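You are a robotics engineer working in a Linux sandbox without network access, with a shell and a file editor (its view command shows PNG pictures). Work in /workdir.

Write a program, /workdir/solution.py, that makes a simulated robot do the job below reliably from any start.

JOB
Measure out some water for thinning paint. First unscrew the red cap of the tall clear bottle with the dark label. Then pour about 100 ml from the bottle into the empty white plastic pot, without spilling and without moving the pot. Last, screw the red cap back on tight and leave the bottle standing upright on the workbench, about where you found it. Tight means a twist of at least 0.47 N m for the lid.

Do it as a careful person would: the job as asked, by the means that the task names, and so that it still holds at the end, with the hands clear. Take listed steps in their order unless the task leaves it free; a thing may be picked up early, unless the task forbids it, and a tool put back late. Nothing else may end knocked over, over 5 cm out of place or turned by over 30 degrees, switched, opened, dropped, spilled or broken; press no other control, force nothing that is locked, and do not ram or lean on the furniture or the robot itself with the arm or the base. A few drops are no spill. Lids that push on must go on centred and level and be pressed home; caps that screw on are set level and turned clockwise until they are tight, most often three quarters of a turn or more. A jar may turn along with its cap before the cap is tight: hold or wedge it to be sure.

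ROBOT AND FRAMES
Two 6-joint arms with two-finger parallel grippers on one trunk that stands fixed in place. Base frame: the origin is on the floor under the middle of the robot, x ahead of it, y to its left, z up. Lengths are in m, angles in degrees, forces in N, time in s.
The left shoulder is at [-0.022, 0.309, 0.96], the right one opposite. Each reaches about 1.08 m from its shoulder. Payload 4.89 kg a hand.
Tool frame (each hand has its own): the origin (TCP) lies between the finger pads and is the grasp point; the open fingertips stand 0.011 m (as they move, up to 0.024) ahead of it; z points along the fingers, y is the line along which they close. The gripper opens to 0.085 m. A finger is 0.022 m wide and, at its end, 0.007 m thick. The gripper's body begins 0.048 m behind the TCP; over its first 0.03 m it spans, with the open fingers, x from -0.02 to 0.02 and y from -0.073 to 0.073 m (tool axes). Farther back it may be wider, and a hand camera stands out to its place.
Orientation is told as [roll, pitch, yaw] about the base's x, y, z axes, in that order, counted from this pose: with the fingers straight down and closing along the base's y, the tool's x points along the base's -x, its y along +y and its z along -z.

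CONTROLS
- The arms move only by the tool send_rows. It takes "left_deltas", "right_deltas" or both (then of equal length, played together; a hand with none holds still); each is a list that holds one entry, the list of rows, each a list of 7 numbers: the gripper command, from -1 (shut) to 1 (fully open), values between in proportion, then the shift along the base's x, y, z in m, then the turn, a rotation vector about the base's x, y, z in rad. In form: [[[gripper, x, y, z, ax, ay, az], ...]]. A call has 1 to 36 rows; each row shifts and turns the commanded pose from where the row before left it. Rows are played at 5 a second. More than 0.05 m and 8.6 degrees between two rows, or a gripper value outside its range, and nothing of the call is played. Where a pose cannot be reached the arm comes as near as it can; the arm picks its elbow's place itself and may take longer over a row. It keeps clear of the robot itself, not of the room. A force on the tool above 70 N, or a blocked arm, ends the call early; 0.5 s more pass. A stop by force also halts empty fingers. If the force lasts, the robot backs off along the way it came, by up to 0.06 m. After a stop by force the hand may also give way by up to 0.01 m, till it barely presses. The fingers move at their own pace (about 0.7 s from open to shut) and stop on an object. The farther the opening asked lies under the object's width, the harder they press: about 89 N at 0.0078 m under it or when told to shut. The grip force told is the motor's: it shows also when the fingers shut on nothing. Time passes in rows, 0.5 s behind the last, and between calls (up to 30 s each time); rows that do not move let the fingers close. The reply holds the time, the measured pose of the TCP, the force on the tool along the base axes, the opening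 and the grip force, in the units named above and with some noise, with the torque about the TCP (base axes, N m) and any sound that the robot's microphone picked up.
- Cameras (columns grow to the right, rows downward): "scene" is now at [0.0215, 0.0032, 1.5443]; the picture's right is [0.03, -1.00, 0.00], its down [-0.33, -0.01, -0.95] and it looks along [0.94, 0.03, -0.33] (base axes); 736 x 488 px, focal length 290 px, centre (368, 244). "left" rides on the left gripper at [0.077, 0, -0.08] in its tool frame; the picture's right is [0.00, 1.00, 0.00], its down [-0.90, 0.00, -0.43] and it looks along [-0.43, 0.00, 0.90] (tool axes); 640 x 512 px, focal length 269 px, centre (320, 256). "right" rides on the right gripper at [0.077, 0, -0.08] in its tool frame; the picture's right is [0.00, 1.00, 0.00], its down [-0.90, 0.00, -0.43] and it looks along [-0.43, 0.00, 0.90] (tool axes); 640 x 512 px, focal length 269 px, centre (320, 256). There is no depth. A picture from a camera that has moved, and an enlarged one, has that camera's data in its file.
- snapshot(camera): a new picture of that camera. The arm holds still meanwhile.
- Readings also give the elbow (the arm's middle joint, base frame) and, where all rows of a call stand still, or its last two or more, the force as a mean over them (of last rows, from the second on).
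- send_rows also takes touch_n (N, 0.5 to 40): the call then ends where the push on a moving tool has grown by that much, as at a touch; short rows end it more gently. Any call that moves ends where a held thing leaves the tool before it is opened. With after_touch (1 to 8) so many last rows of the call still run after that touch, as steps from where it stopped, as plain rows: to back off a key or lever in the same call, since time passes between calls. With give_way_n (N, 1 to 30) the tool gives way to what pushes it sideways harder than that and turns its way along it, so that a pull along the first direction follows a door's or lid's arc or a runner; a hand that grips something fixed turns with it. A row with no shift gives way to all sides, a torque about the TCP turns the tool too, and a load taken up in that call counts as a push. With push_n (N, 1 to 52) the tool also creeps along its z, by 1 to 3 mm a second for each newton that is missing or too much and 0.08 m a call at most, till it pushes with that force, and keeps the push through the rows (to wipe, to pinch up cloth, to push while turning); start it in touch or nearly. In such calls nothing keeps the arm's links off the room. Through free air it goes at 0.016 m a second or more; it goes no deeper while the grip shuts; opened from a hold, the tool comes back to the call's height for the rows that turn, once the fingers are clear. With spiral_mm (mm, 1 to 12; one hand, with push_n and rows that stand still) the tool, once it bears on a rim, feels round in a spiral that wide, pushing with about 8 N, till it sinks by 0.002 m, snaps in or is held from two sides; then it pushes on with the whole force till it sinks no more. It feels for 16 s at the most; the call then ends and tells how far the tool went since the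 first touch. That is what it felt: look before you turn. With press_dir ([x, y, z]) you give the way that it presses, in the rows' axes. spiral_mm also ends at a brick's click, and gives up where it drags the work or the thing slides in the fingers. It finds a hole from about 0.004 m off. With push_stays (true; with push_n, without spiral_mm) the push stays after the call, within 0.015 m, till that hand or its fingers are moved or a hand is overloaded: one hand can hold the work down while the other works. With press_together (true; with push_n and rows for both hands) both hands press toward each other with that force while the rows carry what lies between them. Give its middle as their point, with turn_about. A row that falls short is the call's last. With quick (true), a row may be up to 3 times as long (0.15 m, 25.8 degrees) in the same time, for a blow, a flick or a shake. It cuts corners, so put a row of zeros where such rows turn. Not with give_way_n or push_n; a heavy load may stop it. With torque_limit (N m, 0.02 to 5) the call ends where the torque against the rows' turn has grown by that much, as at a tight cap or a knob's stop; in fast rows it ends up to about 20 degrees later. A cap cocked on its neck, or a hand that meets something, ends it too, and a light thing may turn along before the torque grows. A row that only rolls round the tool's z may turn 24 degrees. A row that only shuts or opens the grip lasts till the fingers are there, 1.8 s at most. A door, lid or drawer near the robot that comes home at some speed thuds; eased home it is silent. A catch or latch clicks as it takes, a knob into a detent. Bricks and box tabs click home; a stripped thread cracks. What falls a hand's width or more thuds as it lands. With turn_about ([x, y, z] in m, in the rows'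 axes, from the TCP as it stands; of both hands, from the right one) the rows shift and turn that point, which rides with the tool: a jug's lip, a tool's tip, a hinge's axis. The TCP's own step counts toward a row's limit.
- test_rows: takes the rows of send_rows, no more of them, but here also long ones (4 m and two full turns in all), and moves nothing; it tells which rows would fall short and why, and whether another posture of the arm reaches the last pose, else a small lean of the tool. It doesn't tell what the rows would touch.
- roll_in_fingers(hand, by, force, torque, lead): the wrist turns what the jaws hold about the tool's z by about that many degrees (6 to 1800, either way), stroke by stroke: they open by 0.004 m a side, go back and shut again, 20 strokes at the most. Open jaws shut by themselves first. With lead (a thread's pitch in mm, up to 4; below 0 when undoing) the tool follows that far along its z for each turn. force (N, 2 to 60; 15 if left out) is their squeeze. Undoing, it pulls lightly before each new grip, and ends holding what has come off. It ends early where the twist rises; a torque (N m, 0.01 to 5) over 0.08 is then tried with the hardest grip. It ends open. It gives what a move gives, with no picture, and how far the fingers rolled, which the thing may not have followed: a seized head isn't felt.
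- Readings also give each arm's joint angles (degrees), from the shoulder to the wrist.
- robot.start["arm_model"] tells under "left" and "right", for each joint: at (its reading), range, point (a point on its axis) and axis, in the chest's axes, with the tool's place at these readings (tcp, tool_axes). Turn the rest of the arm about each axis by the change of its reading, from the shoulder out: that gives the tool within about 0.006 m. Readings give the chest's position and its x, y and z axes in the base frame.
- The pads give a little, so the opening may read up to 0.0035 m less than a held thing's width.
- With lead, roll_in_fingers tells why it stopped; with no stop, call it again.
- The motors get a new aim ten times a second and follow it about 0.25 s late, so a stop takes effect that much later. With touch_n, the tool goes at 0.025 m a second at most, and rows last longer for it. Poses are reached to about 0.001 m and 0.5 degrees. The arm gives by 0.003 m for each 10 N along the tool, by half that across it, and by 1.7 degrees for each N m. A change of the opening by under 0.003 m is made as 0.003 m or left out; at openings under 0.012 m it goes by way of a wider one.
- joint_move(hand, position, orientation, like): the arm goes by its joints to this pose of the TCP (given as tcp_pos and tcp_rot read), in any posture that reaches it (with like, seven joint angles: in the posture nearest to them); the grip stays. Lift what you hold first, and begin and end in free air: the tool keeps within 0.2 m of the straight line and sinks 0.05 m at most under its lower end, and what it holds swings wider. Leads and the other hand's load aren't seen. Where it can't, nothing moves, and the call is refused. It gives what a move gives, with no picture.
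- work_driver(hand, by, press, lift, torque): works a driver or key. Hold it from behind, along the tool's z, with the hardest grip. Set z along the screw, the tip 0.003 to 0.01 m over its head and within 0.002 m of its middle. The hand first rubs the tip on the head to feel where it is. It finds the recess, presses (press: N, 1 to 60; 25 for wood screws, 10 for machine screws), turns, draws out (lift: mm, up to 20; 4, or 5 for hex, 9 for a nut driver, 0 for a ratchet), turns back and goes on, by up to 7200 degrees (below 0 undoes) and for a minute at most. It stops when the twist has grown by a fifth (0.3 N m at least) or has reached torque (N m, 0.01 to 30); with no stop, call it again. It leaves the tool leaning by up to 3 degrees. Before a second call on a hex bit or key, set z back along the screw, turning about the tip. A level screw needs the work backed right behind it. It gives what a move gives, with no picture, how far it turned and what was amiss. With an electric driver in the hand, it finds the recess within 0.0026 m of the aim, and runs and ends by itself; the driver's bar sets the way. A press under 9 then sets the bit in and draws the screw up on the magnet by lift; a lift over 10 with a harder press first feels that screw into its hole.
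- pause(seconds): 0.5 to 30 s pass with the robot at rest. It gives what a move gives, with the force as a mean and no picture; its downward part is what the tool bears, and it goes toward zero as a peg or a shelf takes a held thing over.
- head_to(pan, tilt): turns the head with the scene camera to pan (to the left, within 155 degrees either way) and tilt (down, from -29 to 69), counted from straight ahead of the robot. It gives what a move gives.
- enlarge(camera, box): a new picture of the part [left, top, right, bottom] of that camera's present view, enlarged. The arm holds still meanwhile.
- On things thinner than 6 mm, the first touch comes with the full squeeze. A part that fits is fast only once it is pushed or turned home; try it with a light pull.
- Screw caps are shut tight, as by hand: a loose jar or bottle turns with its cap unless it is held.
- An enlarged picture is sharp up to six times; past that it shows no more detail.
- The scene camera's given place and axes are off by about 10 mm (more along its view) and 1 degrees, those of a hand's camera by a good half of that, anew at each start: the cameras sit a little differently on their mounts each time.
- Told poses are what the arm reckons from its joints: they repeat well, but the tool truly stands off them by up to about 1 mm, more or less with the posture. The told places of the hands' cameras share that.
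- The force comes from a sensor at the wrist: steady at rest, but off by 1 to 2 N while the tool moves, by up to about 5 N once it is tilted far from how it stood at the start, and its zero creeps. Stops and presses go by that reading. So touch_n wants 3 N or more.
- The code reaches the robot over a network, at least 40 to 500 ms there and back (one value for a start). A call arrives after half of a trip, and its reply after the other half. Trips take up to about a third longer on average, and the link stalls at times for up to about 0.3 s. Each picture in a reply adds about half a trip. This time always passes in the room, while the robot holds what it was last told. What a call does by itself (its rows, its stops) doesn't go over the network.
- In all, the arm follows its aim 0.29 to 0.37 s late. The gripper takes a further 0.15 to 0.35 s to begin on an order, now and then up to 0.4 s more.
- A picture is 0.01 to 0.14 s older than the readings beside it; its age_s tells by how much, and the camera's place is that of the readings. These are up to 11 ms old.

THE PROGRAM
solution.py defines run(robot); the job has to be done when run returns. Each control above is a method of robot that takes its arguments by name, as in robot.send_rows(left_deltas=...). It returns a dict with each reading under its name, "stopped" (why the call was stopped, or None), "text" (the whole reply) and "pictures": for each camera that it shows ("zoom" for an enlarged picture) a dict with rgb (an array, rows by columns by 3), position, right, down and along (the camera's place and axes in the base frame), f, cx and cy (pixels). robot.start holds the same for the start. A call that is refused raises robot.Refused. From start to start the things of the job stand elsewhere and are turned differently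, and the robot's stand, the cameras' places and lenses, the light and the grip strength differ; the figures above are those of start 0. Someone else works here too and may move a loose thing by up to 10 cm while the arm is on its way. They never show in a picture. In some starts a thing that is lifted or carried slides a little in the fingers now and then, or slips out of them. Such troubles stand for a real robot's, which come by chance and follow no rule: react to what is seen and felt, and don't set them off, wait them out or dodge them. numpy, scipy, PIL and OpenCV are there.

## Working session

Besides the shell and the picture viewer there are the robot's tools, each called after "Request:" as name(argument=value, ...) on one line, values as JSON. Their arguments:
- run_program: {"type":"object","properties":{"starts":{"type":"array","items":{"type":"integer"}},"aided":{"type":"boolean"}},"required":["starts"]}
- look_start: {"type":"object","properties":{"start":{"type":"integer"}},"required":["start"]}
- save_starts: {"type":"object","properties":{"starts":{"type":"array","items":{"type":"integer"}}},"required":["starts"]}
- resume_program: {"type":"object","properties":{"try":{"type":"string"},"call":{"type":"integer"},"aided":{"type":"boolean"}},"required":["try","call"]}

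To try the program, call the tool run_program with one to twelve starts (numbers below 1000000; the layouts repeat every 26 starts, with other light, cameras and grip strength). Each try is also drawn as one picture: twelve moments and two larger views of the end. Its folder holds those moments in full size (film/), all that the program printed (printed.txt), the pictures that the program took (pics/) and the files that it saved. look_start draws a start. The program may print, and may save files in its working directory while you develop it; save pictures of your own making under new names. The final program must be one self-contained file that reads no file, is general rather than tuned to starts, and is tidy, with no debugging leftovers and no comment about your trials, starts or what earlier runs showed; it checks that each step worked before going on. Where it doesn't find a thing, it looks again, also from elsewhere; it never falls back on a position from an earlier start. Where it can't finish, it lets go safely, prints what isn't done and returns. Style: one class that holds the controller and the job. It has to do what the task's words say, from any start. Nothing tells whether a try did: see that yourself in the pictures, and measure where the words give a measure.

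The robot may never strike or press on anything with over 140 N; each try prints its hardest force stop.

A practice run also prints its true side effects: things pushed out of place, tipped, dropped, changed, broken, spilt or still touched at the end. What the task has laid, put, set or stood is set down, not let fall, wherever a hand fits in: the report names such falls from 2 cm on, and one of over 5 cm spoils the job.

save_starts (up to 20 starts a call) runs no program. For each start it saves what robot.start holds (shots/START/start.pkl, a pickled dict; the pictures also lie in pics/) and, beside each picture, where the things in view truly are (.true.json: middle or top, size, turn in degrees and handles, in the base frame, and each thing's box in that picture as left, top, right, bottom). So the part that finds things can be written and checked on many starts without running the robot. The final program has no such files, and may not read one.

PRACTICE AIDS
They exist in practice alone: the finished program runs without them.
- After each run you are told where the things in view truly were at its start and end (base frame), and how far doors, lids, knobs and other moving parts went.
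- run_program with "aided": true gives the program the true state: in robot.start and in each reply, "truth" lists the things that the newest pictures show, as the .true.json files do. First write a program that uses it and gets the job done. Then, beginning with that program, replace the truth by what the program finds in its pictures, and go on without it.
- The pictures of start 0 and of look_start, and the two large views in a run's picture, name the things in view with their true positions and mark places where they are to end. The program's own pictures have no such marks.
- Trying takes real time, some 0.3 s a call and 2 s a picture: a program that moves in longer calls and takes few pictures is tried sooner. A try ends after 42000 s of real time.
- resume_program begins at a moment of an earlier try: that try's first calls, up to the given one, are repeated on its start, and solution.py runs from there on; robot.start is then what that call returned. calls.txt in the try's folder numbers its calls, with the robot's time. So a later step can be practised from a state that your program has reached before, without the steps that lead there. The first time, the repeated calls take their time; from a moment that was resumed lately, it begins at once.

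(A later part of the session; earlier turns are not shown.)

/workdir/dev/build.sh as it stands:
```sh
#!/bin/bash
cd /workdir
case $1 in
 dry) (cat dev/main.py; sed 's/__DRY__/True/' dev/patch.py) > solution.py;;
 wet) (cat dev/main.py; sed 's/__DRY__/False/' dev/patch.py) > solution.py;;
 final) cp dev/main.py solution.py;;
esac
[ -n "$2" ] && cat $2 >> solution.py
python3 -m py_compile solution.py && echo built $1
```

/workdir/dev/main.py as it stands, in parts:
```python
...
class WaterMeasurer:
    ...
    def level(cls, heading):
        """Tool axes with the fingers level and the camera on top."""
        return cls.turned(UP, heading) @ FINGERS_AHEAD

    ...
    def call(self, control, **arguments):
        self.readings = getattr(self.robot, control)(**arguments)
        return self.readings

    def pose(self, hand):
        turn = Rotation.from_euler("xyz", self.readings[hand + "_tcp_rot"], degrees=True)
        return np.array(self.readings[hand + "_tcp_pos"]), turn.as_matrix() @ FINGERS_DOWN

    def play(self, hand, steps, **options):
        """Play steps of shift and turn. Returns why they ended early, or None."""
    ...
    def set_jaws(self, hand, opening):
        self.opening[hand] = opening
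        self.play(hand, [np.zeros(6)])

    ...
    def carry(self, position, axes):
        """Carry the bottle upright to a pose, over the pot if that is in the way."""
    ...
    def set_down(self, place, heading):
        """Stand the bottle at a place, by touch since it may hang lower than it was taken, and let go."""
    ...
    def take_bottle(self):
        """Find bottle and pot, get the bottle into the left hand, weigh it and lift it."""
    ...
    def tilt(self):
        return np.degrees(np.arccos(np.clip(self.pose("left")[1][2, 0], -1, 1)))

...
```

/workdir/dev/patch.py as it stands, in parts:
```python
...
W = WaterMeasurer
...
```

Request:
run_program(starts=[0,5,8,3], aided=true)

```text
start 0: the program ran to its end; ended at 413 s after 207 calls; force stops 0; side effects: none; picture: runs/008_start0/film.png
truly, at the start (base frame, m): deionised water bottle middle [0.937, -0.409, 1.031], turned -141.0 degrees; mixing pot middle [0.867, 0.143, 0.953], turned -51.0 degrees
truly, at the end (base frame, m): deionised water bottle middle [0.938, -0.408, 1.031], turned -143.0 degrees; mixing pot middle [0.867, 0.143, 0.953], turned -51.0 degrees
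truly, parts that move: tools drawer slides from 0 (shut) to 340 (open) mm: 0 at the start, 0 to 0 on the way, 0 at the end; driver chuck turns from 0 (shut) to 360 (open) degrees: -0 at the start, -0 to -0 on the way, -0 at the end; driver trigger slides from 0 (shut) to 8 (open) mm: -0 at the start, -0 to -0 on the way, -0 at the end; fixings drawer slides from 0 (shut) to 340 (open) mm: 0 at the start, 0 to 0 on the way, 0 at the end; sander switch slides from 0 (shut) to 14 (open) mm: -0 at the start, -0 to -0 on the way, -0 at the end; abrasives drawer slides from 0 (shut) to 340 (open) mm: 0 at the start, 0 to 0 on the way, 0 at the end
poured -3 ml by weight, 100 ml by the flow
poured 116 ml by weight, 100 ml by the flow
done: 113 ml poured, cap tight, bottle back in its place

start 5: the program ran to its end; ended at 249 s after 117 calls; force stops 0; side effects: none; picture: runs/008_start5/film.png
truly, at the start (base frame, m): deionised water bottle middle [0.886, -0.14, 1.031], turned -23.0 degrees; mixing pot middle [0.884, 0.211, 0.953], turned 157.0 degrees
truly, at the end (base frame, m): deionised water bottle middle [0.887, -0.14, 1.031], turned -10.0 degrees; mixing pot middle [0.884, 0.211, 0.953], turned 157.0 degrees; lid middle [0.887, -0.14, 1.145], turned -59.0 degrees
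truly, parts that move: fixings drawer slides from 0 (shut) to 340 (open) mm: 0 at the start, 0 to 0 on the way, 0 at the end; driver trigger slides from 0 (shut) to 8 (open) mm: -0 at the start, -0 to -0 on the way, -0 at the end; driver chuck turns from 0 (shut) to 360 (open) degrees: -0 at the start, -0 to -0 on the way, -0 at the end; abrasives drawer slides from 0 (shut) to 340 (open) mm: 0 at the start, 0 to 0 on the way, 0 at the end; second screw slides from 0 (shut) to 18 (open) mm: 0 at the start, 0 to 0 on the way, 0 at the end
poured 141 ml by weight, 100 ml by the flow
not done: measuring out the water: the pot got 141 ml

start 8: the program ran to its end; ended at 400 s after 202 calls; force stops 0; side effects: none; picture: runs/008_start8/film.png
truly, at the start (base frame, m): deionised water bottle middle [0.788, -0.365, 1.031], turned -48.0 degrees; mixing pot middle [0.831, 0.268, 0.953], turned -170.0 degrees; lid middle [0.788, -0.365, 1.145], turned -48.0 degrees
truly, at the end (base frame, m): deionised water bottle middle [0.791, -0.365, 1.031], turned -61.0 degrees; mixing pot middle [0.831, 0.268, 0.953], turned -170.0 degrees
truly, parts that move: tools drawer slides from 0 (shut) to 340 (open) mm: 0 at the start, 0 to 0 on the way, 0 at the end; fixings drawer slides from 0 (shut) to 340 (open) mm: 0 at the start, 0 to 0 on the way, 0 at the end; driver trigger slides from 0 (shut) to 8 (open) mm: -0 at the start, -0 to -0 on the way, -0 at the end; abrasives drawer slides from 0 (shut) to 340 (open) mm: 0 at the start, 0 to 0 on the way, 0 at the end
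poured 80 ml by weight, 100 ml by the flow
poured 164 ml by weight, 100 ml by the flow
not done: measuring out the water: the pot got 244 ml

start 3: the program ran to its end; ended at 382 s after 166 calls; force stops 0; side effects: none; picture: runs/008_start3/film.png
truly, at the start (base frame, m): deionised water bottle middle [0.862, -0.536, 1.031], turned 4.0 degrees; mixing pot middle [0.844, 0.033, 0.953], turned -20.0 degrees
truly, at the end (base frame, m): deionised water bottle middle [0.862, -0.538, 1.031], turned -6.0 degrees; mixing pot middle [0.844, 0.033, 0.953], turned -20.0 degrees
truly, parts that move: tools drawer slides from 0 (shut) to 340 (open) mm: 0 at the start, 0 to 0 on the way, 0 at the end; driver chuck turns from 0 (shut) to 360 (open) degrees: -0 at the start, -0 to -0 on the way, -0 at the end; driver trigger slides from 0 (shut) to 8 (open) mm: -0 at the start, -0 to -0 on the way, -0 at the end; fixings drawer slides from 0 (shut) to 340 (open) mm: 0 at the start, 0 to 0 on the way, 0 at the end; sander switch slides from 0 (shut) to 14 (open) mm: -0 at the start, -0 to -0 on the way, -0 at the end; abrasives drawer slides from 0 (shut) to 340 (open) mm: 0 at the start, 0 to 0 on the way, 0 at the end
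poured 176 ml by weight, 100 ml by the flow
not done: measuring out the water: the pot got 176 ml
```

```bash
cd /workdir; grep -h -n "weigh " runs/008_start{0,5,8,3}/log.txt; cut -c1-200 runs/008_start5/log.txt | grep -v "pour " | head -90
```

```text
24:  70.0 weigh () -> 5.180 
66: 206.2 weigh () -> 6.180 
90: 276.9 weigh () -> 6.040 
11:  29.2 weigh () -> 6.190 
47: 148.1 weigh () -> 5.780 
24:  64.0 weigh () -> 6.060 
60: 185.7 weigh () -> 6.250 
78: 244.5 weigh () -> 5.640 
24:  81.6 weigh () -> 5.920 
64: 234.3 weigh () -> 5.160 
   6.6 find_bottle (pic) -> [ 896. -125.  910.] 
   6.6 find_pot (pic) -> [888. 224. 910.] 
  10.7    fit calibrate [ 674.1  -21.2 1094. ] moved [-4.2  2.5 -0.1] 0.85
  10.7    fit fit_pot [912.5 195.5 910. ] moved [ 24.5 -28.5   0. ] 0.21
  10.7 fit_pot (pic,0.050) -> None 
  10.7    fit fit_cap [ 896.8 -144.9 1146.3] moved [  0.8 -19.9   1.3] 0.91
  10.7    fit fit_cap [ 887.4 -139.7 1146.4] moved [-9.4  5.2  1.4] 0.87
  10.7 look_from_afar (left,-25) -> True B[886, -140, 1031]t0y-23 P[884, 211, 953]t0y157 L[886, -140, 1145]t0y-23
  13.4    fit fit_cap [ 886.6 -140.2 1145.1] moved [-0.7 -0.5  0.1] 0.85
  18.8 grasp (left,-25) -> True B[886, -140, 1032]t0y-23 P[884, 211, 953]t0y157 L[886, -140, 1146]t0y-23
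  29.2 weigh () -> 6.190 
  33.2 lift (-25) -> None B[890, -142, 1068]t0y-23 P[884, 211, 953]t0y157 L[891, -142, 1182]t0y-23
  40.0    fit calibrate [ 568.4  -96.6 1252.1] moved [-1.4  3.3  2. ] 0.83
  40.0    fit fit_cap [ 576.1 -101.4 1177.4] moved [ 6.5 -1.6 -2.7] 0.85
  43.5    fit fit_cap [ 570.2 -103.3 1178.8] moved [ 0.6 -3.5 -1.3] 0.93
  43.5 look_both_ways (f,180) -> [ 572.7 -102.4 1178.1] B[571, -102, 1068]t1y-45 P[884, 211, 953]t0y157 L[572, -103, 1182]t1y-45
  46.5 straighten ([ 572.7 -102.4 1178.1]) -> False 
  84.0     roll_in_fingers ['fingers rolled: -351.0', 'strokes: 4', 'stopped: it has come off its thread and is still held'] R [ 571.8 -102.1 1203. ] L [ 570.1 -100.1 1075.7]
  85.5    fit fit_cap [ 565.7 -101.8 1184.7] moved [-5.3  0.4 -6.2] 0.77
  85.5 held_cap () -> [-5.3  0.3 18.2] 
  88.0    fit fit_cap [ 566.2 -102.2 1229.1] moved [-5.7  0.4 -6.8] 0.77
  88.0 held_cap () -> [-5.7  0.3 18.8] 
  88.0 turn_cap_off () -> True B[572, -102, 1068]t0y-44 P[884, 211, 953]t0y157 L[572, -103, 1235]t0y-51
  88.0    fit fit_cap [ 566.4 -102.1 1229.3] moved [-5.5  0.4 -6.6] 0.77
  88.0 held_cap (pic) -> [-5.5  0.3 18.6] 
  88.0    fit locate_ring [ 572.  -103.5 1169.5] moved [-0.8 -1.2  6.4] 0.93
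  91.4    fit fit_cap [ 577.6 -103.2 1229.7] moved [ 5.8 -0.4 -6.5] 0.72
  91.4 held_cap (pic) -> [-5.8  0.3 18.5] 
  91.4    fit locate_ring [ 572.9 -101.4 1169.2] moved [0.2 0.9 6.1] 0.86
  91.4 look_both_ways (f,-180) -> [ 572.4 -102.5 1169.3] B[572, -102, 1068]t0y-44 P[884, 211, 953]t0y157 L[572, -103, 1235]t0y129
  99.6    fit fit_pot [886.5 211.8 910. ] moved [ -1.5 -12.2   0. ] 0.97
  99.6 fit_pot (pic,0.050) -> [886.5 211.8 910. ] 
  99.6    fit fit_pot [889.5 224.6 910. ] moved [ 3.  12.7  0. ] 0.97
  99.6 fit_pot (pic,0.070) -> [889.5 224.6 910. ] 
  99.6    fit fit_ring_face [ 753.5  403.5 1185.3] moved [ 4.7 -0.3 10.4] 0.82
  99.6 ring_in_hand () -> [90.5  0.   4.6] 
 105.2    fit fit_pot [889.6 224.6 910. ] moved [ 3.1 12.8  0. ] 0.92
 105.2 fit_pot (pic,0.070) -> [889.6 224.6 910. ] 
 105.2 line_up () -> 0.113 
 127.1     send_rows ['stopped in row 18 (left hand): the force on the tool changed by as much as was asked; the '] R [ 522.1 -322.1 1247.7] L [ 885.9 -141.8 1039.5]
 127.1 lower (left,0.045) -> True 
 131.2 set_down ([ 886.6 -140.2  910. ],-25) -> None B[888, -143, 1031]t0y-17 P[884, 211, 953]t0y157 L[522, -322, 1235]t0y129
 132.3    fit fit_ring_face [ 882.6 -139.9 1130.7] moved [-4.1  0.3  0.7] 0.85
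 137.6 grasp (left,-25) -> True B[888, -143, 1032]t0y-17 P[884, 211, 953]t0y157 L[522, -322, 1235]t0y129
 148.1 weigh () -> 5.780 
 152.3 lift (-25) -> None B[892, -145, 1070]t0y-17 P[884, 211, 953]t0y157 L[522, -322, 1235]t0y129
 155.9    fit fit_ring_face [ 578.5 -110.  1168.2] moved [  8.6 -10.3  13.4] 0.84
 155.9 ring_in_hand () -> [93.5 -0.  13.4] 
 159.8    fit fit_cap [ 583.6 -110.2 1228.5] moved [ 6.  -0.4 -6.6] 0.72
 159.8 held_cap (pic) -> [-6.   0.4 18.6] 
 159.8    fit locate_ring [ 578.1 -107.5 1170.5] moved [-0.4  2.5  2.3] 0.84
 162.9    fit fit_cap [ 571.6 -109.8 1228.1] moved [-6.2  0.4 -7. ] 0.75
 162.9 held_cap (pic) -> [-6.2  0.5 19.1] 
 162.9    fit locate_ring [ 577.2 -110.  1170.8] moved [-1.4  0.   2.6] 0.93
 162.9 look_both_ways (f,180) -> [ 577.5 -108.8 1170.7] B[576, -108, 1069]t1y-40 P[884, 211, 953]t0y157 L[578, -111, 1234]t0y-51
 162.9    fit fit_cap [ 572.7 -109.8 1228.9] moved [-5.1  0.3 -6.2] 0.77
 162.9 held_cap () -> [-5.1  0.3 18.2] 
 164.6 straighten ([ 577.5 -108.8 1170.7]) -> True 
 167.3 seat_cap () -> False B[577, -109, 1071]t4y-40 P[884, 211, 953]t0y157 L[578, -110, 1234]t0y125
 167.3    fit fit_ring_face [ 573.1 -104.3 1169.4] moved [ 7.6 -9.5 14.5] 0.84
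 167.3 ring_in_hand () -> [93.4  0.  13.4] 
 169.8    fit fit_cap [ 579.1 -105.  1229.8] moved [ 6.2 -0.7 -6.4] 0.71
 169.8 held_cap (pic) -> [-6.2  0.2 18.4] 
 169.8    fit locate_ring [ 572.9 -101.8 1171.7] moved [-0.4  2.4  2.3] 0.88
 172.9    fit fit_cap [ 567.8 -104.1 1234.9] moved [-5.5  0.4 -1.8] 0.7
 172.9 held_cap (pic) -> [-5.5  0.4 13.8] 
 172.9    fit locate_ring [ 571.7 -104.  1172.4] moved [-1.6  0.2  2.9] 0.93
 172.9 look_both_ways (f,180) -> [ 572.1 -102.8 1172. ] B[577, -109, 1071]t4y-40 P[884, 211, 953]t0y157 L[573, -105, 1240]t1y-58
 172.9    fit fit_cap [ 568.1 -104.1 1235.1] moved [-5.2  0.4 -1.6] 0.71
 172.9 held_cap () -> [-5.2  0.3 13.6] 
 172.9 straighten ([ 572.1 -102.8 1172. ]) -> False 
 178.8     send_rows ['stopped in row 5 (right hand): the force on the tool changed by as much as was asked; the '] R [ 571.9 -102.  1209.4] L [ 570.   -99.9 1074.1]
 178.8 lower (right,0.036) -> True 
 178.8    fit fit_cap [ 566.4 -101.6 1195.5] moved [-5.5  0.5 -1.9] 0.72
 178.8 held_cap () -> [-5.5  0.2 13.9] 
 187.6     send_rows ['the right tool went since the first touch: [-0.0004, 0.0013, -0.0133]', 'stopped in row 5 (right hand): it sank and bears again, or is held from two sides; the com'] R [ 570.6 -
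 187.6 seat_cap () -> True B[577, -109, 1068]t5y-39 P[884, 211, 953]t0y157 L[571, -101, 1186]t1y-58
 219.4     roll_in_fingers ['fingers rolled: 376.0', 'strokes: 4', 'stopped: the twist at the wrist rose to the torque asked for'] R [ 572.3 -103.7 1191.3] L [ 570.  -100.  1072.3]
 219.4 tighten () -> True B[575, -106, 1067]t2y-36 P[884, 211, 953]t0y157 L[573, -104, 1181]t2y-85
 234.5     send_rows ['stopped in row 17 (left hand): the force on the tool changed by as much as was asked; the '] R [ 522.8 -323.7 1251.2] L [ 887.4 -140.4 1041.5]
 234.5 lower (left,0.044) -> True 
 236.9     send_rows ['stopped in row 3 (left hand): the force on the tool changed by as much as was asked; the c'] R [ 522.7 -323.7 1251.3] L [ 886.6 -140.3 1041.4]
 236.9 lower (left,0.011) -> True 
 239.2     send_rows ['stopped in row 3 (left hand): the force on the tool changed by as much as was asked; the c'] R [ 522.7 -323.7 1251.3] L [ 887.3 -140.2 1041.7]
 239.2 lower (left,0.011) -> True 
 241.5     send_rows ['stopped in row 3 (left hand): the force on the tool changed by as much as was asked; the c'] R [ 522.7 -323.7 1251.3] L [ 887.4 -140.2 1041.8]
 241.5 lower (left,0.011) -> True 
 245.5 set_down ([ 886.6 -140.2  910. ],-25) -> None B[887, -140, 1031]t0y-10 P[884, 211, 953]t0y157 L[887, -140, 1145]t0y-59
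 245.5    fit fit_cap [ 887.1 -140.3 1145.5] moved [ 0.5 -0.   0.5] 0.81
 249.3 put_back () -> None B[887, -140, 1031]t0y-10 P[884, 211, 953]t0y157 L[887, -140, 1145]t0y-59
```

View /workdir/runs/008_start5/film.png

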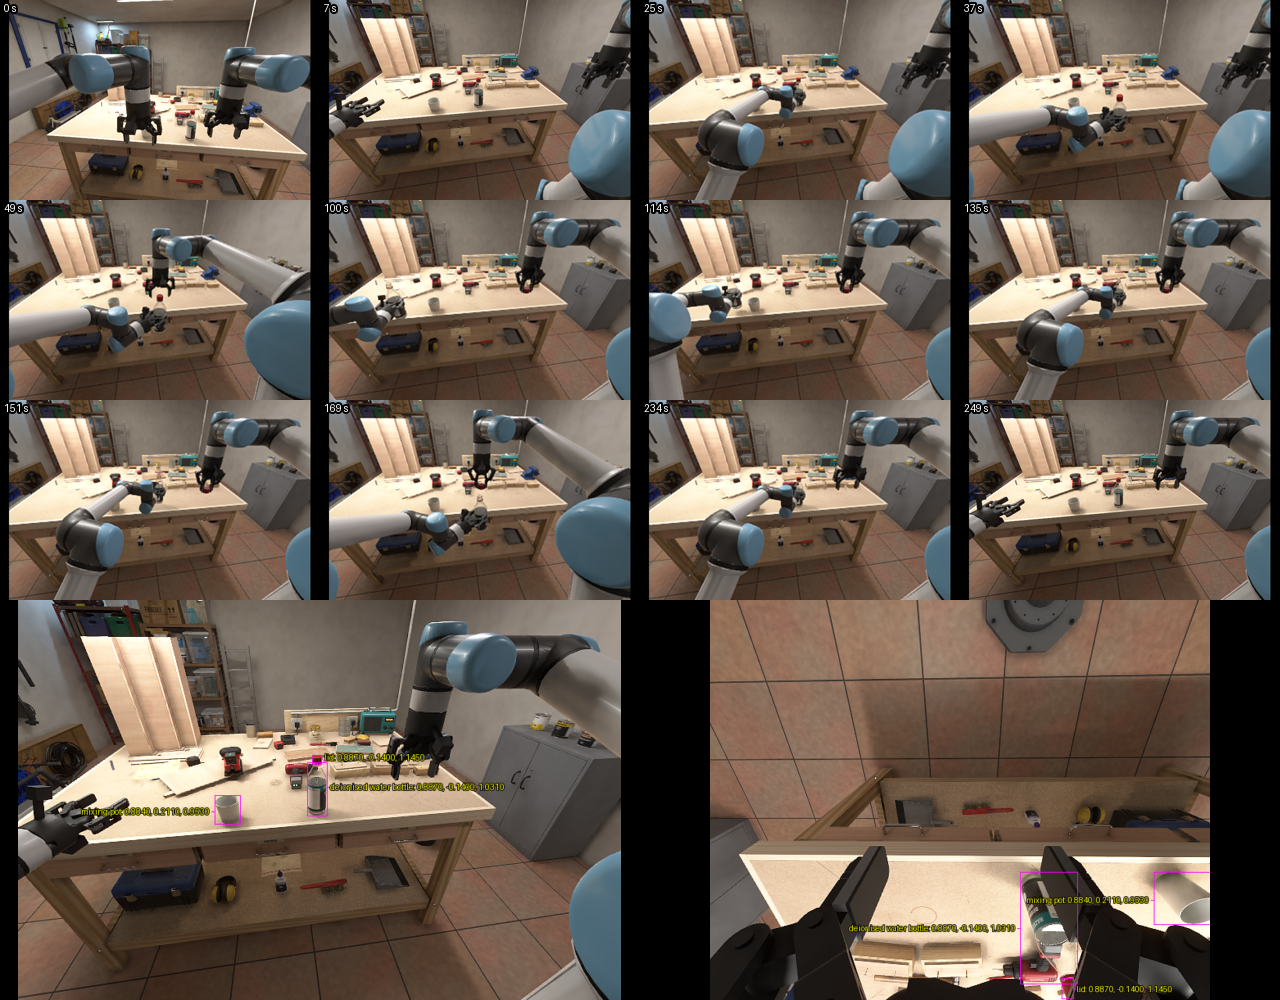

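```bash
cd /workdir; cat > dev/e6.py <<'EOF'

def run(robot):
    s = W(robot)
    s.weigh = lambda: 5.0
    s.take_bottle()
    out = open('sens.txt', 'w', buffering=1)
    def rd(tag, sec=0.5):
        r = s.call('pause', seconds=sec)
        print(tag, f"{r['time']:.1f}", *r['left_mean force'], *r['left_ft_torque'], *r['left_tcp_pos'], *r['left_tcp_rot'], r['left_gripper_width'], file=out)
    for i in range(6): rd('pause')
    for i in range(6): s.play('left', [np.zeros(6)]); rd('zero')
    for i in range(6): s.set_jaws('left', 0.063 if i % 2 == 0 else 0.067); rd('jaw')
    for i in range(4): s.play('right', [np.r_[0, 0, 0.01 * (-1) ** i, 0, 0, 0]]); rd('right')
    for d in (0.0001, 0.0003, 0.001, 0.003, 0.01):
        for i in range(10): s.play('left', [np.r_[0, 0, d * (-1) ** i, 0, 0, 0]]); rd(f'z{d}')
    for i in range(10): s.play('left', [np.r_[0, 0, 0.003, 0, 0, 0], np.r_[0, 0, -0.003, 0, 0, 0]]); rd('updown')
    for i in range(10): s.play('left', [np.r_[0, 0.003 * (-1) ** i, 0, 0, 0, 0]]); rd('y.003')
    ax = s.pose('left')[1][:, 2]
    for d in (0.2, 1, 4):
        for i in range(8): s.play('left', [np.r_[0, 0, 0, np.radians(d) * ax * (-1) ** i]]); rd(f'roll{d}')
    for i in range(8): rd('long', 10)
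    s.set_down(*s.stand)
    for i in range(10): s.play('left', [np.r_[0, 0, 0.003 * (-1) ** i, 0, 0, 0]]); rd('empty')
EOF
dev/build.sh dry dev/e6.py
```

```text
built dry
```

Request:
run_program(starts=[2,13], aided=true)

```text
start 2: the program ran to its end; ended at 408 s after 296 calls; force stops 0; side effects: none; picture: runs/009_start2/film.png
truly, at the start (base frame, m): deionised water bottle middle [0.83, -0.25, 1.031], turned -90.0 degrees; mixing pot middle [0.85, 0.1, 0.953], turned -90.0 degrees
truly, at the end (base frame, m): deionised water bottle middle [0.844, -0.161, 1.031], turned -78.0 degrees; mixing pot middle [0.85, 0.1, 0.953], turned -90.0 degrees; lid middle [0.844, -0.161, 1.145], turned -78.0 degrees; battery pack middle [1.001, -0.17, 0.936], turned -90.0 degrees; fixings drawer middle [0.928, -0.04, 0.77], slid to 0.0 (shut 0.0, open 0.34); driver trigger middle [1.117, -0.206, 0.936], slid to -0.0 (shut 0.0, open 0.008); cordless driver middle [1.1, -0.194, 0.936], turned -90.0 degrees
truly, parts that move: fixings drawer slides from 0 (shut) to 340 (open) mm: 0 at the start, 0 to 0 on the way, 0 at the end; driver trigger slides from 0 (shut) to 8 (open) mm: -0 at the start, -0 to -0 on the way, -0 at the end; driver chuck turns from 0 (shut) to 360 (open) degrees: -0 at the start, -0 to -0 on the way, -0 at the end

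start 13: the program ran to its end; ended at 411 s after 296 calls; force stops 0; side effects: none; picture: runs/009_start13/film.png
truly, at the start (base frame, m): deionised water bottle middle [0.788, -0.359, 1.031], turned -109.0 degrees; mixing pot middle [0.753, 0.169, 0.953], turned 6.0 degrees
truly, at the end (base frame, m): deionised water bottle middle [0.738, -0.066, 1.031], turned -90.0 degrees; mixing pot middle [0.753, 0.169, 0.953], turned 6.0 degrees; lid middle [0.738, -0.066, 1.145], turned -90.0 degrees; battery pack middle [0.951, -0.17, 0.936], turned -90.0 degrees; fixings drawer middle [0.878, -0.04, 0.77], slid to 0.0 (shut 0.0, open 0.34)
truly, parts that move: driver trigger slides from 0 (shut) to 8 (open) mm: -0 at the start, -0 to -0 on the way, -0 at the end; tools drawer slides from 0 (shut) to 340 (open) mm: 0 at the start, 0 to 0 on the way, 0 at the end; driver chuck turns from 0 (shut) to 360 (open) degrees: -0 at the start, -0 to -0 on the way, -0 at the end; fixings drawer slides from 0 (shut) to 340 (open) mm: 0 at the start, 0 to 0 on the way, 0 at the end
```

```bash
cd /workdir; cat > /tmp/s.py <<'EOF'
import sys,numpy as np,collections
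np.set_printoptions(precision=2,suppress=True,linewidth=200)
for f in sys.argv[1:]:
    d=collections.OrderedDict()
    for l in open(f):
        p=l.split(); d.setdefault(p[0],[]).append([float(x) for x in p[1:]])
    print(f)
    for k,v in d.items():
        v=np.array(v); print(f'{k:8s}',v[:,3],'| sdF',v[:,1:4].std(0),'sdT',np.round(v[:,4:7].std(0)*10,2))
EOF
python3 /tmp/s.py runs/009_start{2,13}/sens.txt
```

```text
runs/009_start2/sens.txt
pause    [-8.46 -8.44 -8.41 -8.41 -8.37 -8.37] | sdF [0.02 0.02 0.03] sdT [0.09 0.14 0.21]
zero     [-8.36 -8.37 -8.4  -8.39 -8.31 -8.32] | sdF [0.02 0.03 0.03] sdT [0.12 0.18 0.24]
jaw      [-7.97 -7.98 -8.47 -8.11 -8.12 -8.1 ] | sdF [0.28 0.11 0.17] sdT [0.21 0.33 0.29]
right    [-8.11 -8.15 -8.13 -8.15] | sdF [0.05 0.02 0.02] sdT [0.15 0.19 0.19]
z0.0001  [-8.12 -8.11 -8.13 -8.14 -8.11 -8.14 -8.09 -8.12 -8.07 -8.1 ] | sdF [0.03 0.03 0.02] sdT [0.1  0.18 0.19]
z0.0003  [-8.08 -8.06 -8.06 -8.06 -8.03 -8.1  -8.07 -8.05 -8.07 -8.07] | sdF [0.03 0.02 0.02] sdT [0.14 0.19 0.25]
z0.001   [-7.93 -8.18 -8.01 -8.02 -8.   -8.05 -8.04 -8.07 -8.12 -8.14] | sdF [0.05 0.04 0.07] sdT [0.13 0.22 0.25]
z0.003   [-8.1  -8.02 -8.38 -7.87 -8.59 -8.   -8.32 -8.08 -8.44 -8.05] | sdF [0.2  0.19 0.22] sdT [0.28 0.51 0.28]
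z0.01    [-8.11 -7.72 -8.16 -7.96 -8.38 -8.43 -8.13 -7.25 -8.33 -7.79] | sdF [0.23 0.15 0.34] sdT [0.27 0.52 0.3 ]
updown   [-7.82 -8.32 -8.11 -8.27 -7.69 -8.02 -8.16 -8.52 -8.45 -8.41] | sdF [0.26 0.3  0.26] sdT [0.27 0.48 0.6 ]
y.003    [-8.21 -8.93 -8.59 -8.02 -7.84 -8.19 -8.24 -8.23 -8.38 -8.24] | sdF [0.32 0.25 0.28] sdT [0.28 0.44 0.38]
roll0.2  [-8.26 -8.3  -8.32 -8.31 -8.32 -8.28 -8.28 -8.27] | sdF [0.01 0.03 0.02] sdT [0.13 0.23 0.4 ]
roll1    [-8.   -7.96 -8.24 -8.02 -8.27 -8.07 -8.2  -8.16] | sdF [0.17 0.26 0.11] sdT [0.14 0.22 0.47]
roll4    [-8.11 -8.29 -7.7  -8.53 -8.4  -8.68 -7.73 -7.88] | sdF [0.14 0.28 0.35] sdT [0.21 0.44 0.35]
long     [-7.87 -7.85 -7.91 -7.89 -7.96 -7.92 -7.92 -7.95] | sdF [0.06 0.06 0.04] sdT [0.17 0.23 0.28]
empty    [-2.4  -2.26 -2.26 -2.52 -2.81 -2.4  -2.85 -2.73 -2.49 -1.9 ] | sdF [0.25 0.27 0.27] sdT [0.16 0.31 0.4 ]
runs/009_start13/sens.txt
pause    [-7.08 -7.07 -7.05 -7.07 -7.06 -7.08] | sdF [0.01 0.02 0.01] sdT [0.13 0.18 0.18]
zero     [-7.07 -7.02 -7.07 -7.07 -7.11 -7.11] | sdF [0.05 0.04 0.03] sdT [0.05 0.08 0.15]
jaw      [-7.08 -7.07 -6.91 -6.94 -7.   -6.78] | sdF [0.12 0.08 0.1 ] sdT [0.18 0.28 0.12]
right    [-6.79 -6.81 -6.77 -6.74] | sdF [0.02 0.   0.03] sdT [0.07 0.11 0.16]
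z0.0001  [-6.77 -6.77 -6.8  -6.8  -6.81 -6.85 -6.75 -6.72 -6.74 -6.75] | sdF [0.02 0.03 0.04] sdT [0.08 0.19 0.25]
z0.0003  [-6.71 -6.72 -6.78 -6.78 -6.76 -6.79 -6.82 -6.85 -6.87 -6.87] | sdF [0.02 0.02 0.05] sdT [0.04 0.08 0.19]
z0.001   [-6.87 -6.83 -6.83 -6.85 -6.81 -6.84 -6.84 -6.87 -6.87 -6.9 ] | sdF [0.04 0.04 0.03] sdT [0.11 0.13 0.15]
z0.003   [-6.49 -6.27 -6.18 -6.29 -6.32 -6.52 -6.19 -6.42 -6.28 -6.33] | sdF [0.29 0.17 0.11] sdT [0.12 0.18 0.31]
z0.01    [-6.29 -6.31 -6.6  -5.6  -6.8  -6.11 -6.58 -6.52 -6.4  -5.81] | sdF [0.33 0.2  0.35] sdT [0.27 0.42 0.36]
updown   [-6.24 -6.67 -6.89 -6.42 -6.16 -5.71 -6.43 -6.16 -6.69 -6.18] | sdF [0.27 0.27 0.32] sdT [0.26 0.48 0.35]
y.003    [-6.22 -6.31 -6.23 -6.37 -6.43 -6.58 -6.7  -7.08 -5.79 -6.46] | sdF [0.21 0.28 0.32] sdT [0.22 0.4  0.48]
roll0.2  [-6.47 -6.48 -6.45 -6.46 -6.52 -6.49 -6.48 -6.49] | sdF [0.02 0.01 0.02] sdT [0.07 0.15 0.22]
roll1    [-6.38 -6.43 -6.25 -6.09 -5.91 -5.87 -6.15 -6.52] | sdF [0.19 0.21 0.22] sdT [0.16 0.39 0.38]
roll4    [-6.64 -6.28 -6.36 -6.31 -6.36 -6.24 -6.12 -6.62] | sdF [0.32 0.24 0.17] sdT [0.14 0.27 0.41]
long     [-6.59 -6.62 -6.6  -6.61 -6.62 -6.7  -6.63 -6.6 ] | sdF [0.03 0.04 0.03] sdT [0.1  0.19 0.22]
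empty    [-0.36  0.02 -0.26  0.27 -0.32  0.12 -0.01 -0.02 -0.18  0.1 ] | sdF [0.21 0.25 0.2 ] sdT [0.18 0.34 0.38]
```

```bash
cd /workdir; cat > dev/e7.py <<'EOF'

def run(robot):
    s = W(robot)
    s.weigh = lambda: 5.0
    s.take_bottle()
    out = open('sens.txt', 'w', buffering=1)
    def rd(tag, sec=0.5):
        i = s.readings['left_ft_force']
        r = s.call('pause', seconds=sec)
        print(tag, f"{r['time']:.1f}", *r['left_mean force'], *r['left_ft_torque'], *r['left_tcp_pos'], s.tilt(), *i, file=out)
    s.carry(np.array([0.62, 0.25, 1.15]), s.level(0))
    ax = s.pose('left')[1][:, 2]
    s.play('left', [np.r_[0, 0, 0, np.radians(5) * ax]] * 12); rd('p'); rd('p'); rd('p')
    for i in range(15): s.play('left', [np.r_[0, 0, 0, np.radians(0.2) * ax]] * 10); rd('up')
    for i in range(15): s.play('left', [np.r_[0, 0, 0, np.radians(-0.2) * ax]] * 10); rd('down')
    for d in (0.25, 0.3, 0.4, 0.6):
        for i in range(6): s.play('left', [np.r_[0, 0, 0, np.radians(d) * ax * (-1) ** i]] * 8); rd(f'roll{d}')
    for d in (0.0002, 0.0003, 0.0004, 0.0006):
        for i in range(6): s.play('left', [np.r_[0, 0, d, np.radians(0.2) * ax] * (-1) ** i] * 8); rd(f'rz{d}')
    s.play('left', [np.r_[0, 0, 0, np.radians(-5) * ax]] * 12)
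    s.set_down(*s.stand)
EOF
dev/build.sh dry dev/e7.py
```

```text
built dry
```

Request:
run_program(starts=[2,5,10,1], aided=true)

```text
start 2: the program ran to its end; ended at 364 s after 204 calls; force stops 0; side effects: none; picture: runs/010_start2/film.png
truly, at the start (base frame, m): deionised water bottle middle [0.83, -0.25, 1.031], turned -90.0 degrees; mixing pot middle [0.85, 0.1, 0.953], turned -90.0 degrees
truly, at the end (base frame, m): deionised water bottle middle [0.844, -0.16, 1.031], turned -79.0 degrees; mixing pot middle [0.85, 0.1, 0.953], turned -90.0 degrees; lid middle [0.844, -0.16, 1.145], turned -79.0 degrees; battery pack middle [1.001, -0.17, 0.936], turned -90.0 degrees; fixings drawer middle [0.928, -0.04, 0.77], slid to 0.0 (shut 0.0, open 0.34); driver trigger middle [1.117, -0.206, 0.936], slid to -0.0 (shut 0.0, open 0.008); cordless driver middle [1.1, -0.194, 0.936], turned -90.0 degrees
truly, parts that move: fixings drawer slides from 0 (shut) to 340 (open) mm: 0 at the start, 0 to 0 on the way, 0 at the end; driver trigger slides from 0 (shut) to 8 (open) mm: -0 at the start, -0 to -0 on the way, -0 at the end; driver chuck turns from 0 (shut) to 360 (open) degrees: -0 at the start, -0 to -0 on the way, -0 at the end

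start 5: the program ran to its end; ended at 334 s after 184 calls; force stops 0; side effects: none; picture: runs/010_start5/film.png
truly, at the start (base frame, m): deionised water bottle middle [0.886, -0.14, 1.031], turned -23.0 degrees; mixing pot middle [0.884, 0.211, 0.953], turned 157.0 degrees
truly, at the end (base frame, m): deionised water bottle middle [0.884, -0.141, 1.031], turned -21.0 degrees; mixing pot middle [0.884, 0.211, 0.953], turned 157.0 degrees; lid middle [0.884, -0.141, 1.145], turned -21.0 degrees; battery pack middle [1.101, -0.07, 0.936], turned -90.0 degrees; fixings drawer middle [1.028, 0.06, 0.77], slid to 0.0 (shut 0.0, open 0.34); driver trigger middle [1.217, -0.107, 0.936], slid to -0.0 (shut 0.0, open 0.008)
truly, parts that move: fixings drawer slides from 0 (shut) to 340 (open) mm: 0 at the start, 0 to 0 on the way, 0 at the end; driver trigger slides from 0 (shut) to 8 (open) mm: -0 at the start, -0 to -0 on the way, -0 at the end; driver chuck turns from 0 (shut) to 360 (open) degrees: -0 at the start, -0 to -0 on the way, -0 at the end

start 10: the program ran to its end; ended at 351 s after 188 calls; force stops 0; side effects: none; picture: runs/010_start10/film.png
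truly, at the start (base frame, m): deionised water bottle middle [0.953, 0.064, 1.031], turned 150.0 degrees; mixing pot middle [0.832, 0.221, 0.953], turned 133.0 degrees
truly, at the end (base frame, m): deionised water bottle middle [0.957, 0.063, 1.031], turned 159.0 degrees; mixing pot middle [0.832, 0.221, 0.953], turned 133.0 degrees; lid middle [0.957, 0.063, 1.145], turned 159.0 degrees; battery pack middle [1.051, -0.02, 0.936], turned -90.0 degrees; fixings drawer middle [0.978, 0.11, 0.77], slid to 0.0 (shut 0.0, open 0.34); driver trigger middle [1.167, -0.057, 0.936], slid to -0.0 (shut 0.0, open 0.008); cordless driver middle [1.149, -0.044, 0.936], turned -90.0 degrees; battery pack middle [1.205, 0.292, 1.017], turned 8.0 degrees; driver chuck middle [1.208, -0.133, 0.936], turned to -0.0 degrees (shut 0.0, open 360.0)
truly, parts that move: fixings drawer slides from 0 (shut) to 340 (open) mm: 0 at the start, 0 to 0 on the way, 0 at the end; driver trigger slides from 0 (shut) to 8 (open) mm: -0 at the start, -0 to -0 on the way, -0 at the end; driver chuck turns from 0 (shut) to 360 (open) degrees: -0 at the start, -0 to -0 on the way, -0 at the end; sander switch slides from 0 (shut) to 14 (open) mm: -0 at the start, -0 to -0 on the way, -0 at the end

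start 1: the program ran to its end; ended at 382 s after 204 calls; force stops 0; side effects: none; picture: runs/010_start1/film.png
truly, at the start (base frame, m): deionised water bottle middle [0.933, -0.053, 1.031], turned 76.0 degrees; mixing pot middle [0.933, 0.186, 0.953], turned -164.0 degrees
truly, at the end (base frame, m): deionised water bottle middle [0.935, -0.012, 1.031], turned 76.0 degrees; mixing pot middle [0.933, 0.186, 0.953], turned -164.0 degrees; lid middle [0.935, -0.012, 1.145], turned 76.0 degrees; battery pack middle [1.101, -0.07, 0.936], turned -90.0 degrees; fixings drawer middle [1.028, 0.06, 0.77], slid to 0.0 (shut 0.0, open 0.34); driver trigger middle [1.217, -0.106, 0.936], slid to -0.0 (shut 0.0, open 0.008); cordless driver middle [1.2, -0.094, 0.936], turned -90.0 degrees
truly, parts that move: fixings drawer slides from 0 (shut) to 340 (open) mm: 0 at the start, 0 to 0 on the way, 0 at the end; driver trigger slides from 0 (shut) to 8 (open) mm: -0 at the start, -0 to -0 on the way, -0 at the end; driver chuck turns from 0 (shut) to 360 (open) degrees: -0 at the start, -0 to -0 on the way, -0 at the end; sander switch slides from 0 (shut) to 14 (open) mm: -0 at the start, -0 to -0 on the way, -0 at the end
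```

```bash
cd /workdir; cat > /tmp/s2.py <<'EOF'
import sys,numpy as np,collections
np.set_printoptions(precision=2,suppress=True,linewidth=220)
for f in sys.argv[1:]:
    d=collections.OrderedDict()
    for l in open(f):
        p=l.split(); d.setdefault(p[0],[]).append([float(x) for x in p[1:]])
    print(f)
    for k in ('up','down'):
        v=np.array(d[k])
        print(k,'z',v[:,3]); 
        if k=='up': print('   x',v[:,1]); print('   y',v[:,2]); print('  inst-mean sd',(v[:,11:14]-v[:,1:4]).std(0), 'tilt',v[0,10],v[-1,10],'dt',np.diff(v[:,0]).mean())
    print({k:round(float(np.sqrt((np.diff(np.array(v)[:,1:4],axis=0)**2).mean())),2) for k,v in d.items()})
EOF
python3 /tmp/s2.py runs/010_start{2,5,10,1}/sens.txt
```

```text
runs/010_start2/sens.txt
up z [-6.79 -6.76 -6.71 -6.9  -6.67 -6.71 -6.45 -6.22 -6.37 -6.27 -6.26 -6.34 -6.13 -6.4  -6.91]
   x [2.99 2.91 2.76 2.75 2.21 2.48 2.05 2.36 2.87 2.49 2.45 2.42 2.14 2.7  2.83]
   y [1.61 1.88 1.44 1.79 2.04 2.1  1.76 1.61 1.74 1.59 1.73 1.82 2.15 1.68 1.93]
  inst-mean sd [0.15 0.22 0.17] tilt 62.1 90.10000000000001 dt 3.8285714285714283
down z [-6.01 -6.56 -6.23 -6.78 -6.86 -6.77 -6.21 -6.38 -6.77 -6.64 -7.28 -6.7  -6.46 -6.46 -6.22]
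{'p': 0.03, 'up': 0.27, 'down': 0.38, 'roll0.25': 0.26, 'roll0.3': 0.36, 'roll0.4': 0.35, 'roll0.6': 0.27, 'rz0.0002': 0.36, 'rz0.0003': 0.38, 'rz0.0004': 0.57, 'rz0.0006': 0.31}
runs/010_start5/sens.txt
up z [-2.92 -2.41 -1.6  -2.28 -2.12 -2.39 -2.47 -1.44 -2.5  -2.24 -2.13 -2.59 -2.14 -2.22 -1.96]
   x [-0.79 -0.81 -0.86 -0.73 -0.68 -0.2  -0.67 -1.57 -0.76 -0.3  -0.37 -0.67 -0.79 -1.28 -0.71]
   y [ 0.25  0.93  0.58  0.5  -0.14  0.05 -0.21  0.27  0.14  0.16  0.08  0.46  0.16  0.37  0.28]
  inst-mean sd [0.13 0.1  0.09] tilt 61.89999999999999 89.7 dt 3.8571428571428568
down z [-2.24 -2.61 -2.36 -1.9  -1.37 -2.05 -2.29 -2.   -2.01 -2.57 -1.68 -1.7  -1.7  -1.94 -2.18]
{'p': 0.03, 'up': 0.46, 'down': 0.37, 'roll0.25': 0.35, 'roll0.3': 0.41, 'roll0.4': 0.41, 'roll0.6': 0.42, 'rz0.0002': 0.37, 'rz0.0003': 0.43, 'rz0.0004': 0.64, 'rz0.0006': 0.51}
runs/010_start10/sens.txt
up z [-0.43 -0.57 -0.58  0.08 -0.49 -0.02 -0.63 -0.98 -0.54 -0.42 -0.55 -1.06 -1.14  0.12 -0.49]
   x [1.59 1.56 0.82 1.19 1.29 0.6  1.99 1.57 1.27 0.96 1.65 0.94 1.85 2.07 1.38]
   y [2.15 2.29 2.93 2.42 2.47 2.47 2.55 2.43 2.56 2.66 2.51 2.48 2.37 1.74 2.2 ]
  inst-mean sd [0.09 0.08 0.11] tilt 61.80000000000001 89.8 dt 4.0
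down z [-0.65 -0.71 -1.14 -0.72 -1.13 -1.16 -0.17 -0.43 -0.37 -0.91 -0.38 -1.1  -0.42 -0.72 -1.29]
{'p': 0.11, 'up': 0.51, 'down': 0.47, 'roll0.25': 0.52, 'roll0.3': 0.33, 'roll0.4': 0.49, 'roll0.6': 0.47, 'rz0.0002': 0.45, 'rz0.0003': 0.39, 'rz0.0004': 0.52, 'rz0.0006': 0.6}
runs/010_start1/sens.txt
up z [-6.27 -6.14 -6.15 -6.09 -6.04 -6.37 -6.36 -6.22 -6.43 -6.35 -6.04 -6.23 -6.27 -6.41 -6.11]
   x [0.93 0.87 0.79 0.75 0.7  0.69 0.83 0.62 0.45 0.9  0.97 0.88 0.79 0.8  0.75]
   y [0.29 0.23 0.29 0.37 0.39 0.35 0.3  0.4  0.42 0.4  0.31 0.19 0.25 0.34 0.47]
  inst-mean sd [0.12 0.14 0.12] tilt 62.300000000000004 89.89999999999999 dt 3.971428571428571
down z [-6.21 -6.41 -6.4  -6.21 -6.1  -6.37 -6.25 -6.25 -6.49 -6.42 -6.1  -6.44 -6.27 -6.4  -6.35]
{'p': 0.02, 'up': 0.14, 'down': 0.16, 'roll0.25': 0.09, 'roll0.3': 0.13, 'roll0.4': 0.19, 'roll0.6': 0.21, 'rz0.0002': 0.15, 'rz0.0003': 0.17, 'rz0.0004': 0.12, 'rz0.0006': 0.19}
```

```bash
cd /workdir; grep -E "^(z0.0003|z0.001|roll0.2|roll1|jaw) " runs/009_start2/sens.txt | awk '{print $1,$2,$3,$4,$5,"|",$9,$10,$11,"|",$12,$13,$14}' | awk 'NR%1==0' | head -42
```

```text
jaw 77.8 1.87 2.08 -7.97 | 0.8438 -0.161 1.0748 | -31.1 89.9 118.9
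jaw 80.6 1.89 2.05 -7.98 | 0.8442 -0.1609 1.0745 | -19.8 89.9 130.3
jaw 83.3 2.64 2.27 -8.47 | 0.8437 -0.1607 1.0744 | -138.6 89.6 11.4
jaw 86.0 2.39 2.29 -8.11 | 0.8439 -0.1609 1.0747 | -133.4 89.7 16.6
jaw 88.8 2.28 2.29 -8.12 | 0.844 -0.1609 1.0745 | -130.0 89.7 20.1
jaw 91.6 2.36 2.3 -8.1 | 0.8437 -0.1609 1.0743 | -124.2 89.7 25.9
z0.0003 122.0 2.38 2.39 -8.08 | 0.8437 -0.1609 1.0743 | -124.6 89.7 25.4
z0.0003 124.0 2.42 2.42 -8.06 | 0.8437 -0.1609 1.0743 | -124.3 89.7 25.8
z0.0003 126.0 2.44 2.39 -8.06 | 0.8437 -0.1609 1.0743 | -124.2 89.7 25.9
z0.0003 128.0 2.39 2.39 -8.06 | 0.8437 -0.1609 1.0743 | -124.1 89.7 25.9
z0.0003 130.0 2.42 2.45 -8.03 | 0.8437 -0.1609 1.0743 | -124.0 89.7 26.1
z0.0003 132.1 2.36 2.41 -8.1 | 0.8437 -0.1609 1.0743 | -124.3 89.7 25.7
z0.0003 134.1 2.39 2.41 -8.07 | 0.8437 -0.1609 1.0743 | -124.6 89.7 25.4
z0.0003 136.1 2.37 2.39 -8.05 | 0.8437 -0.1609 1.0743 | -124.3 89.7 25.7
z0.0003 138.1 2.36 2.41 -8.07 | 0.8437 -0.1609 1.0743 | -124.1 89.7 25.9
z0.0003 140.1 2.36 2.4 -8.07 | 0.8437 -0.1609 1.0743 | -124.1 89.7 25.9
z0.001 142.2 1.93 2.49 -7.93 | 0.8439 -0.1608 1.0755 | -124.3 89.7 25.8
z0.001 144.2 2.08 2.51 -8.18 | 0.8441 -0.1608 1.0742 | -124.0 89.7 26.0
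z0.001 146.2 2.07 2.55 -8.01 | 0.8442 -0.161 1.0751 | -124.1 89.7 25.9
z0.001 148.2 2.08 2.54 -8.02 | 0.8442 -0.161 1.0751 | -124.3 89.7 25.8
z0.001 150.2 2.07 2.5 -8.0 | 0.8442 -0.161 1.0751 | -124.1 89.7 25.9
z0.001 152.2 2.06 2.6 -8.05 | 0.8442 -0.161 1.0751 | -124.2 89.7 25.8
z0.001 154.2 1.98 2.6 -8.04 | 0.8442 -0.161 1.0751 | -124.0 89.7 26.0
z0.001 156.2 2.03 2.57 -8.07 | 0.8442 -0.161 1.0751 | -124.1 89.7 25.9
z0.001 158.2 2.02 2.57 -8.12 | 0.8442 -0.161 1.0751 | -124.3 89.7 25.8
z0.001 160.3 2.05 2.59 -8.14 | 0.8442 -0.161 1.0751 | -124.2 89.7 25.8
roll0.2 245.5 2.5 2.32 -8.26 | 0.8433 -0.1609 1.0742 | -124.2 89.7 25.8
roll0.2 247.6 2.52 2.4 -8.3 | 0.8433 -0.1609 1.0742 | -124.0 89.7 26.0
roll0.2 249.6 2.51 2.37 -8.32 | 0.8433 -0.1609 1.0742 | -124.1 89.7 25.9
roll0.2 251.6 2.51 2.34 -8.31 | 0.8433 -0.1609 1.0742 | -124.4 89.7 25.7
roll0.2 253.6 2.52 2.36 -8.32 | 0.8433 -0.1609 1.0742 | -124.3 89.7 25.7
roll0.2 255.6 2.55 2.36 -8.28 | 0.8433 -0.1609 1.0742 | -123.9 89.7 26.1
roll0.2 257.6 2.5 2.41 -8.28 | 0.8433 -0.1609 1.0742 | -124.1 89.7 26.0
roll0.2 259.7 2.52 2.43 -8.27 | 0.8433 -0.1609 1.0743 | -124.5 89.7 25.5
roll1 261.7 2.43 2.53 -8.0 | 0.8435 -0.1609 1.0741 | -85.2 89.3 64.8
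roll1 263.8 1.88 2.23 -7.96 | 0.8437 -0.1609 1.074 | -116.3 89.8 33.8
roll1 265.8 2.29 2.46 -8.24 | 0.8439 -0.1608 1.0746 | -112.5 89.1 37.6
roll1 267.8 2.28 2.74 -8.02 | 0.844 -0.1608 1.0745 | -104.6 89.8 45.5
roll1 269.8 2.37 2.82 -8.27 | 0.8442 -0.1608 1.0743 | -109.7 89.1 40.3
roll1 272.0 2.26 2.85 -8.07 | 0.8445 -0.1611 1.0745 | -89.6 89.8 60.4
roll1 274.0 2.38 3.14 -8.2 | 0.8438 -0.1609 1.0741 | -106.6 89.1 43.5
roll1 276.0 2.05 2.75 -8.16 | 0.8439 -0.1607 1.0741 | 161.0 89.8 -48.9
```

```bash
cd /workdir; ls runs/005_start2 runs/004_start2 | head -40; ls runs/005_start2/pics | tail -8; ls runs/008_start5/pics | head -40 | tr '\n' ' '
```

```text
runs/004_start2:
calls.txt
film
film.png
pics
printed.txt
solution.py

runs/005_start2:
calls.txt
film
film.png
pics
printed.txt
solution.py
297_zoom.json
297_zoom.png
306_zoom.json
306_zoom.png
307_right.json
307_right.png
308_zoom.json
308_zoom.png
000_left.json 000_left.png 000_right.json 000_right.png 000_scene.json 000_scene.png 005_scene.json 005_scene.png 006_zoom.json 006_zoom.png 008_left.json 008_left.png 009_zoom.json 009_zoom.png 012_zoom.json 012_zoom.png 032_right.json 032_right.png 033_zoom.json 033_zoom.png 036_zoom.json 036_zoom.png 045_zoom.json 045_zoom.png 047_zoom.json 047_zoom.png 048_zoom.json 048_zoom.png 051_zoom.json 051_zoom.png 055_zoom.json 055_zoom.png 056_zoom.json 056_zoom.png 057_left.json 057_left.png 061_zoom.json 061_zoom.png 063_zoom.json 063_zoom.png 
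```

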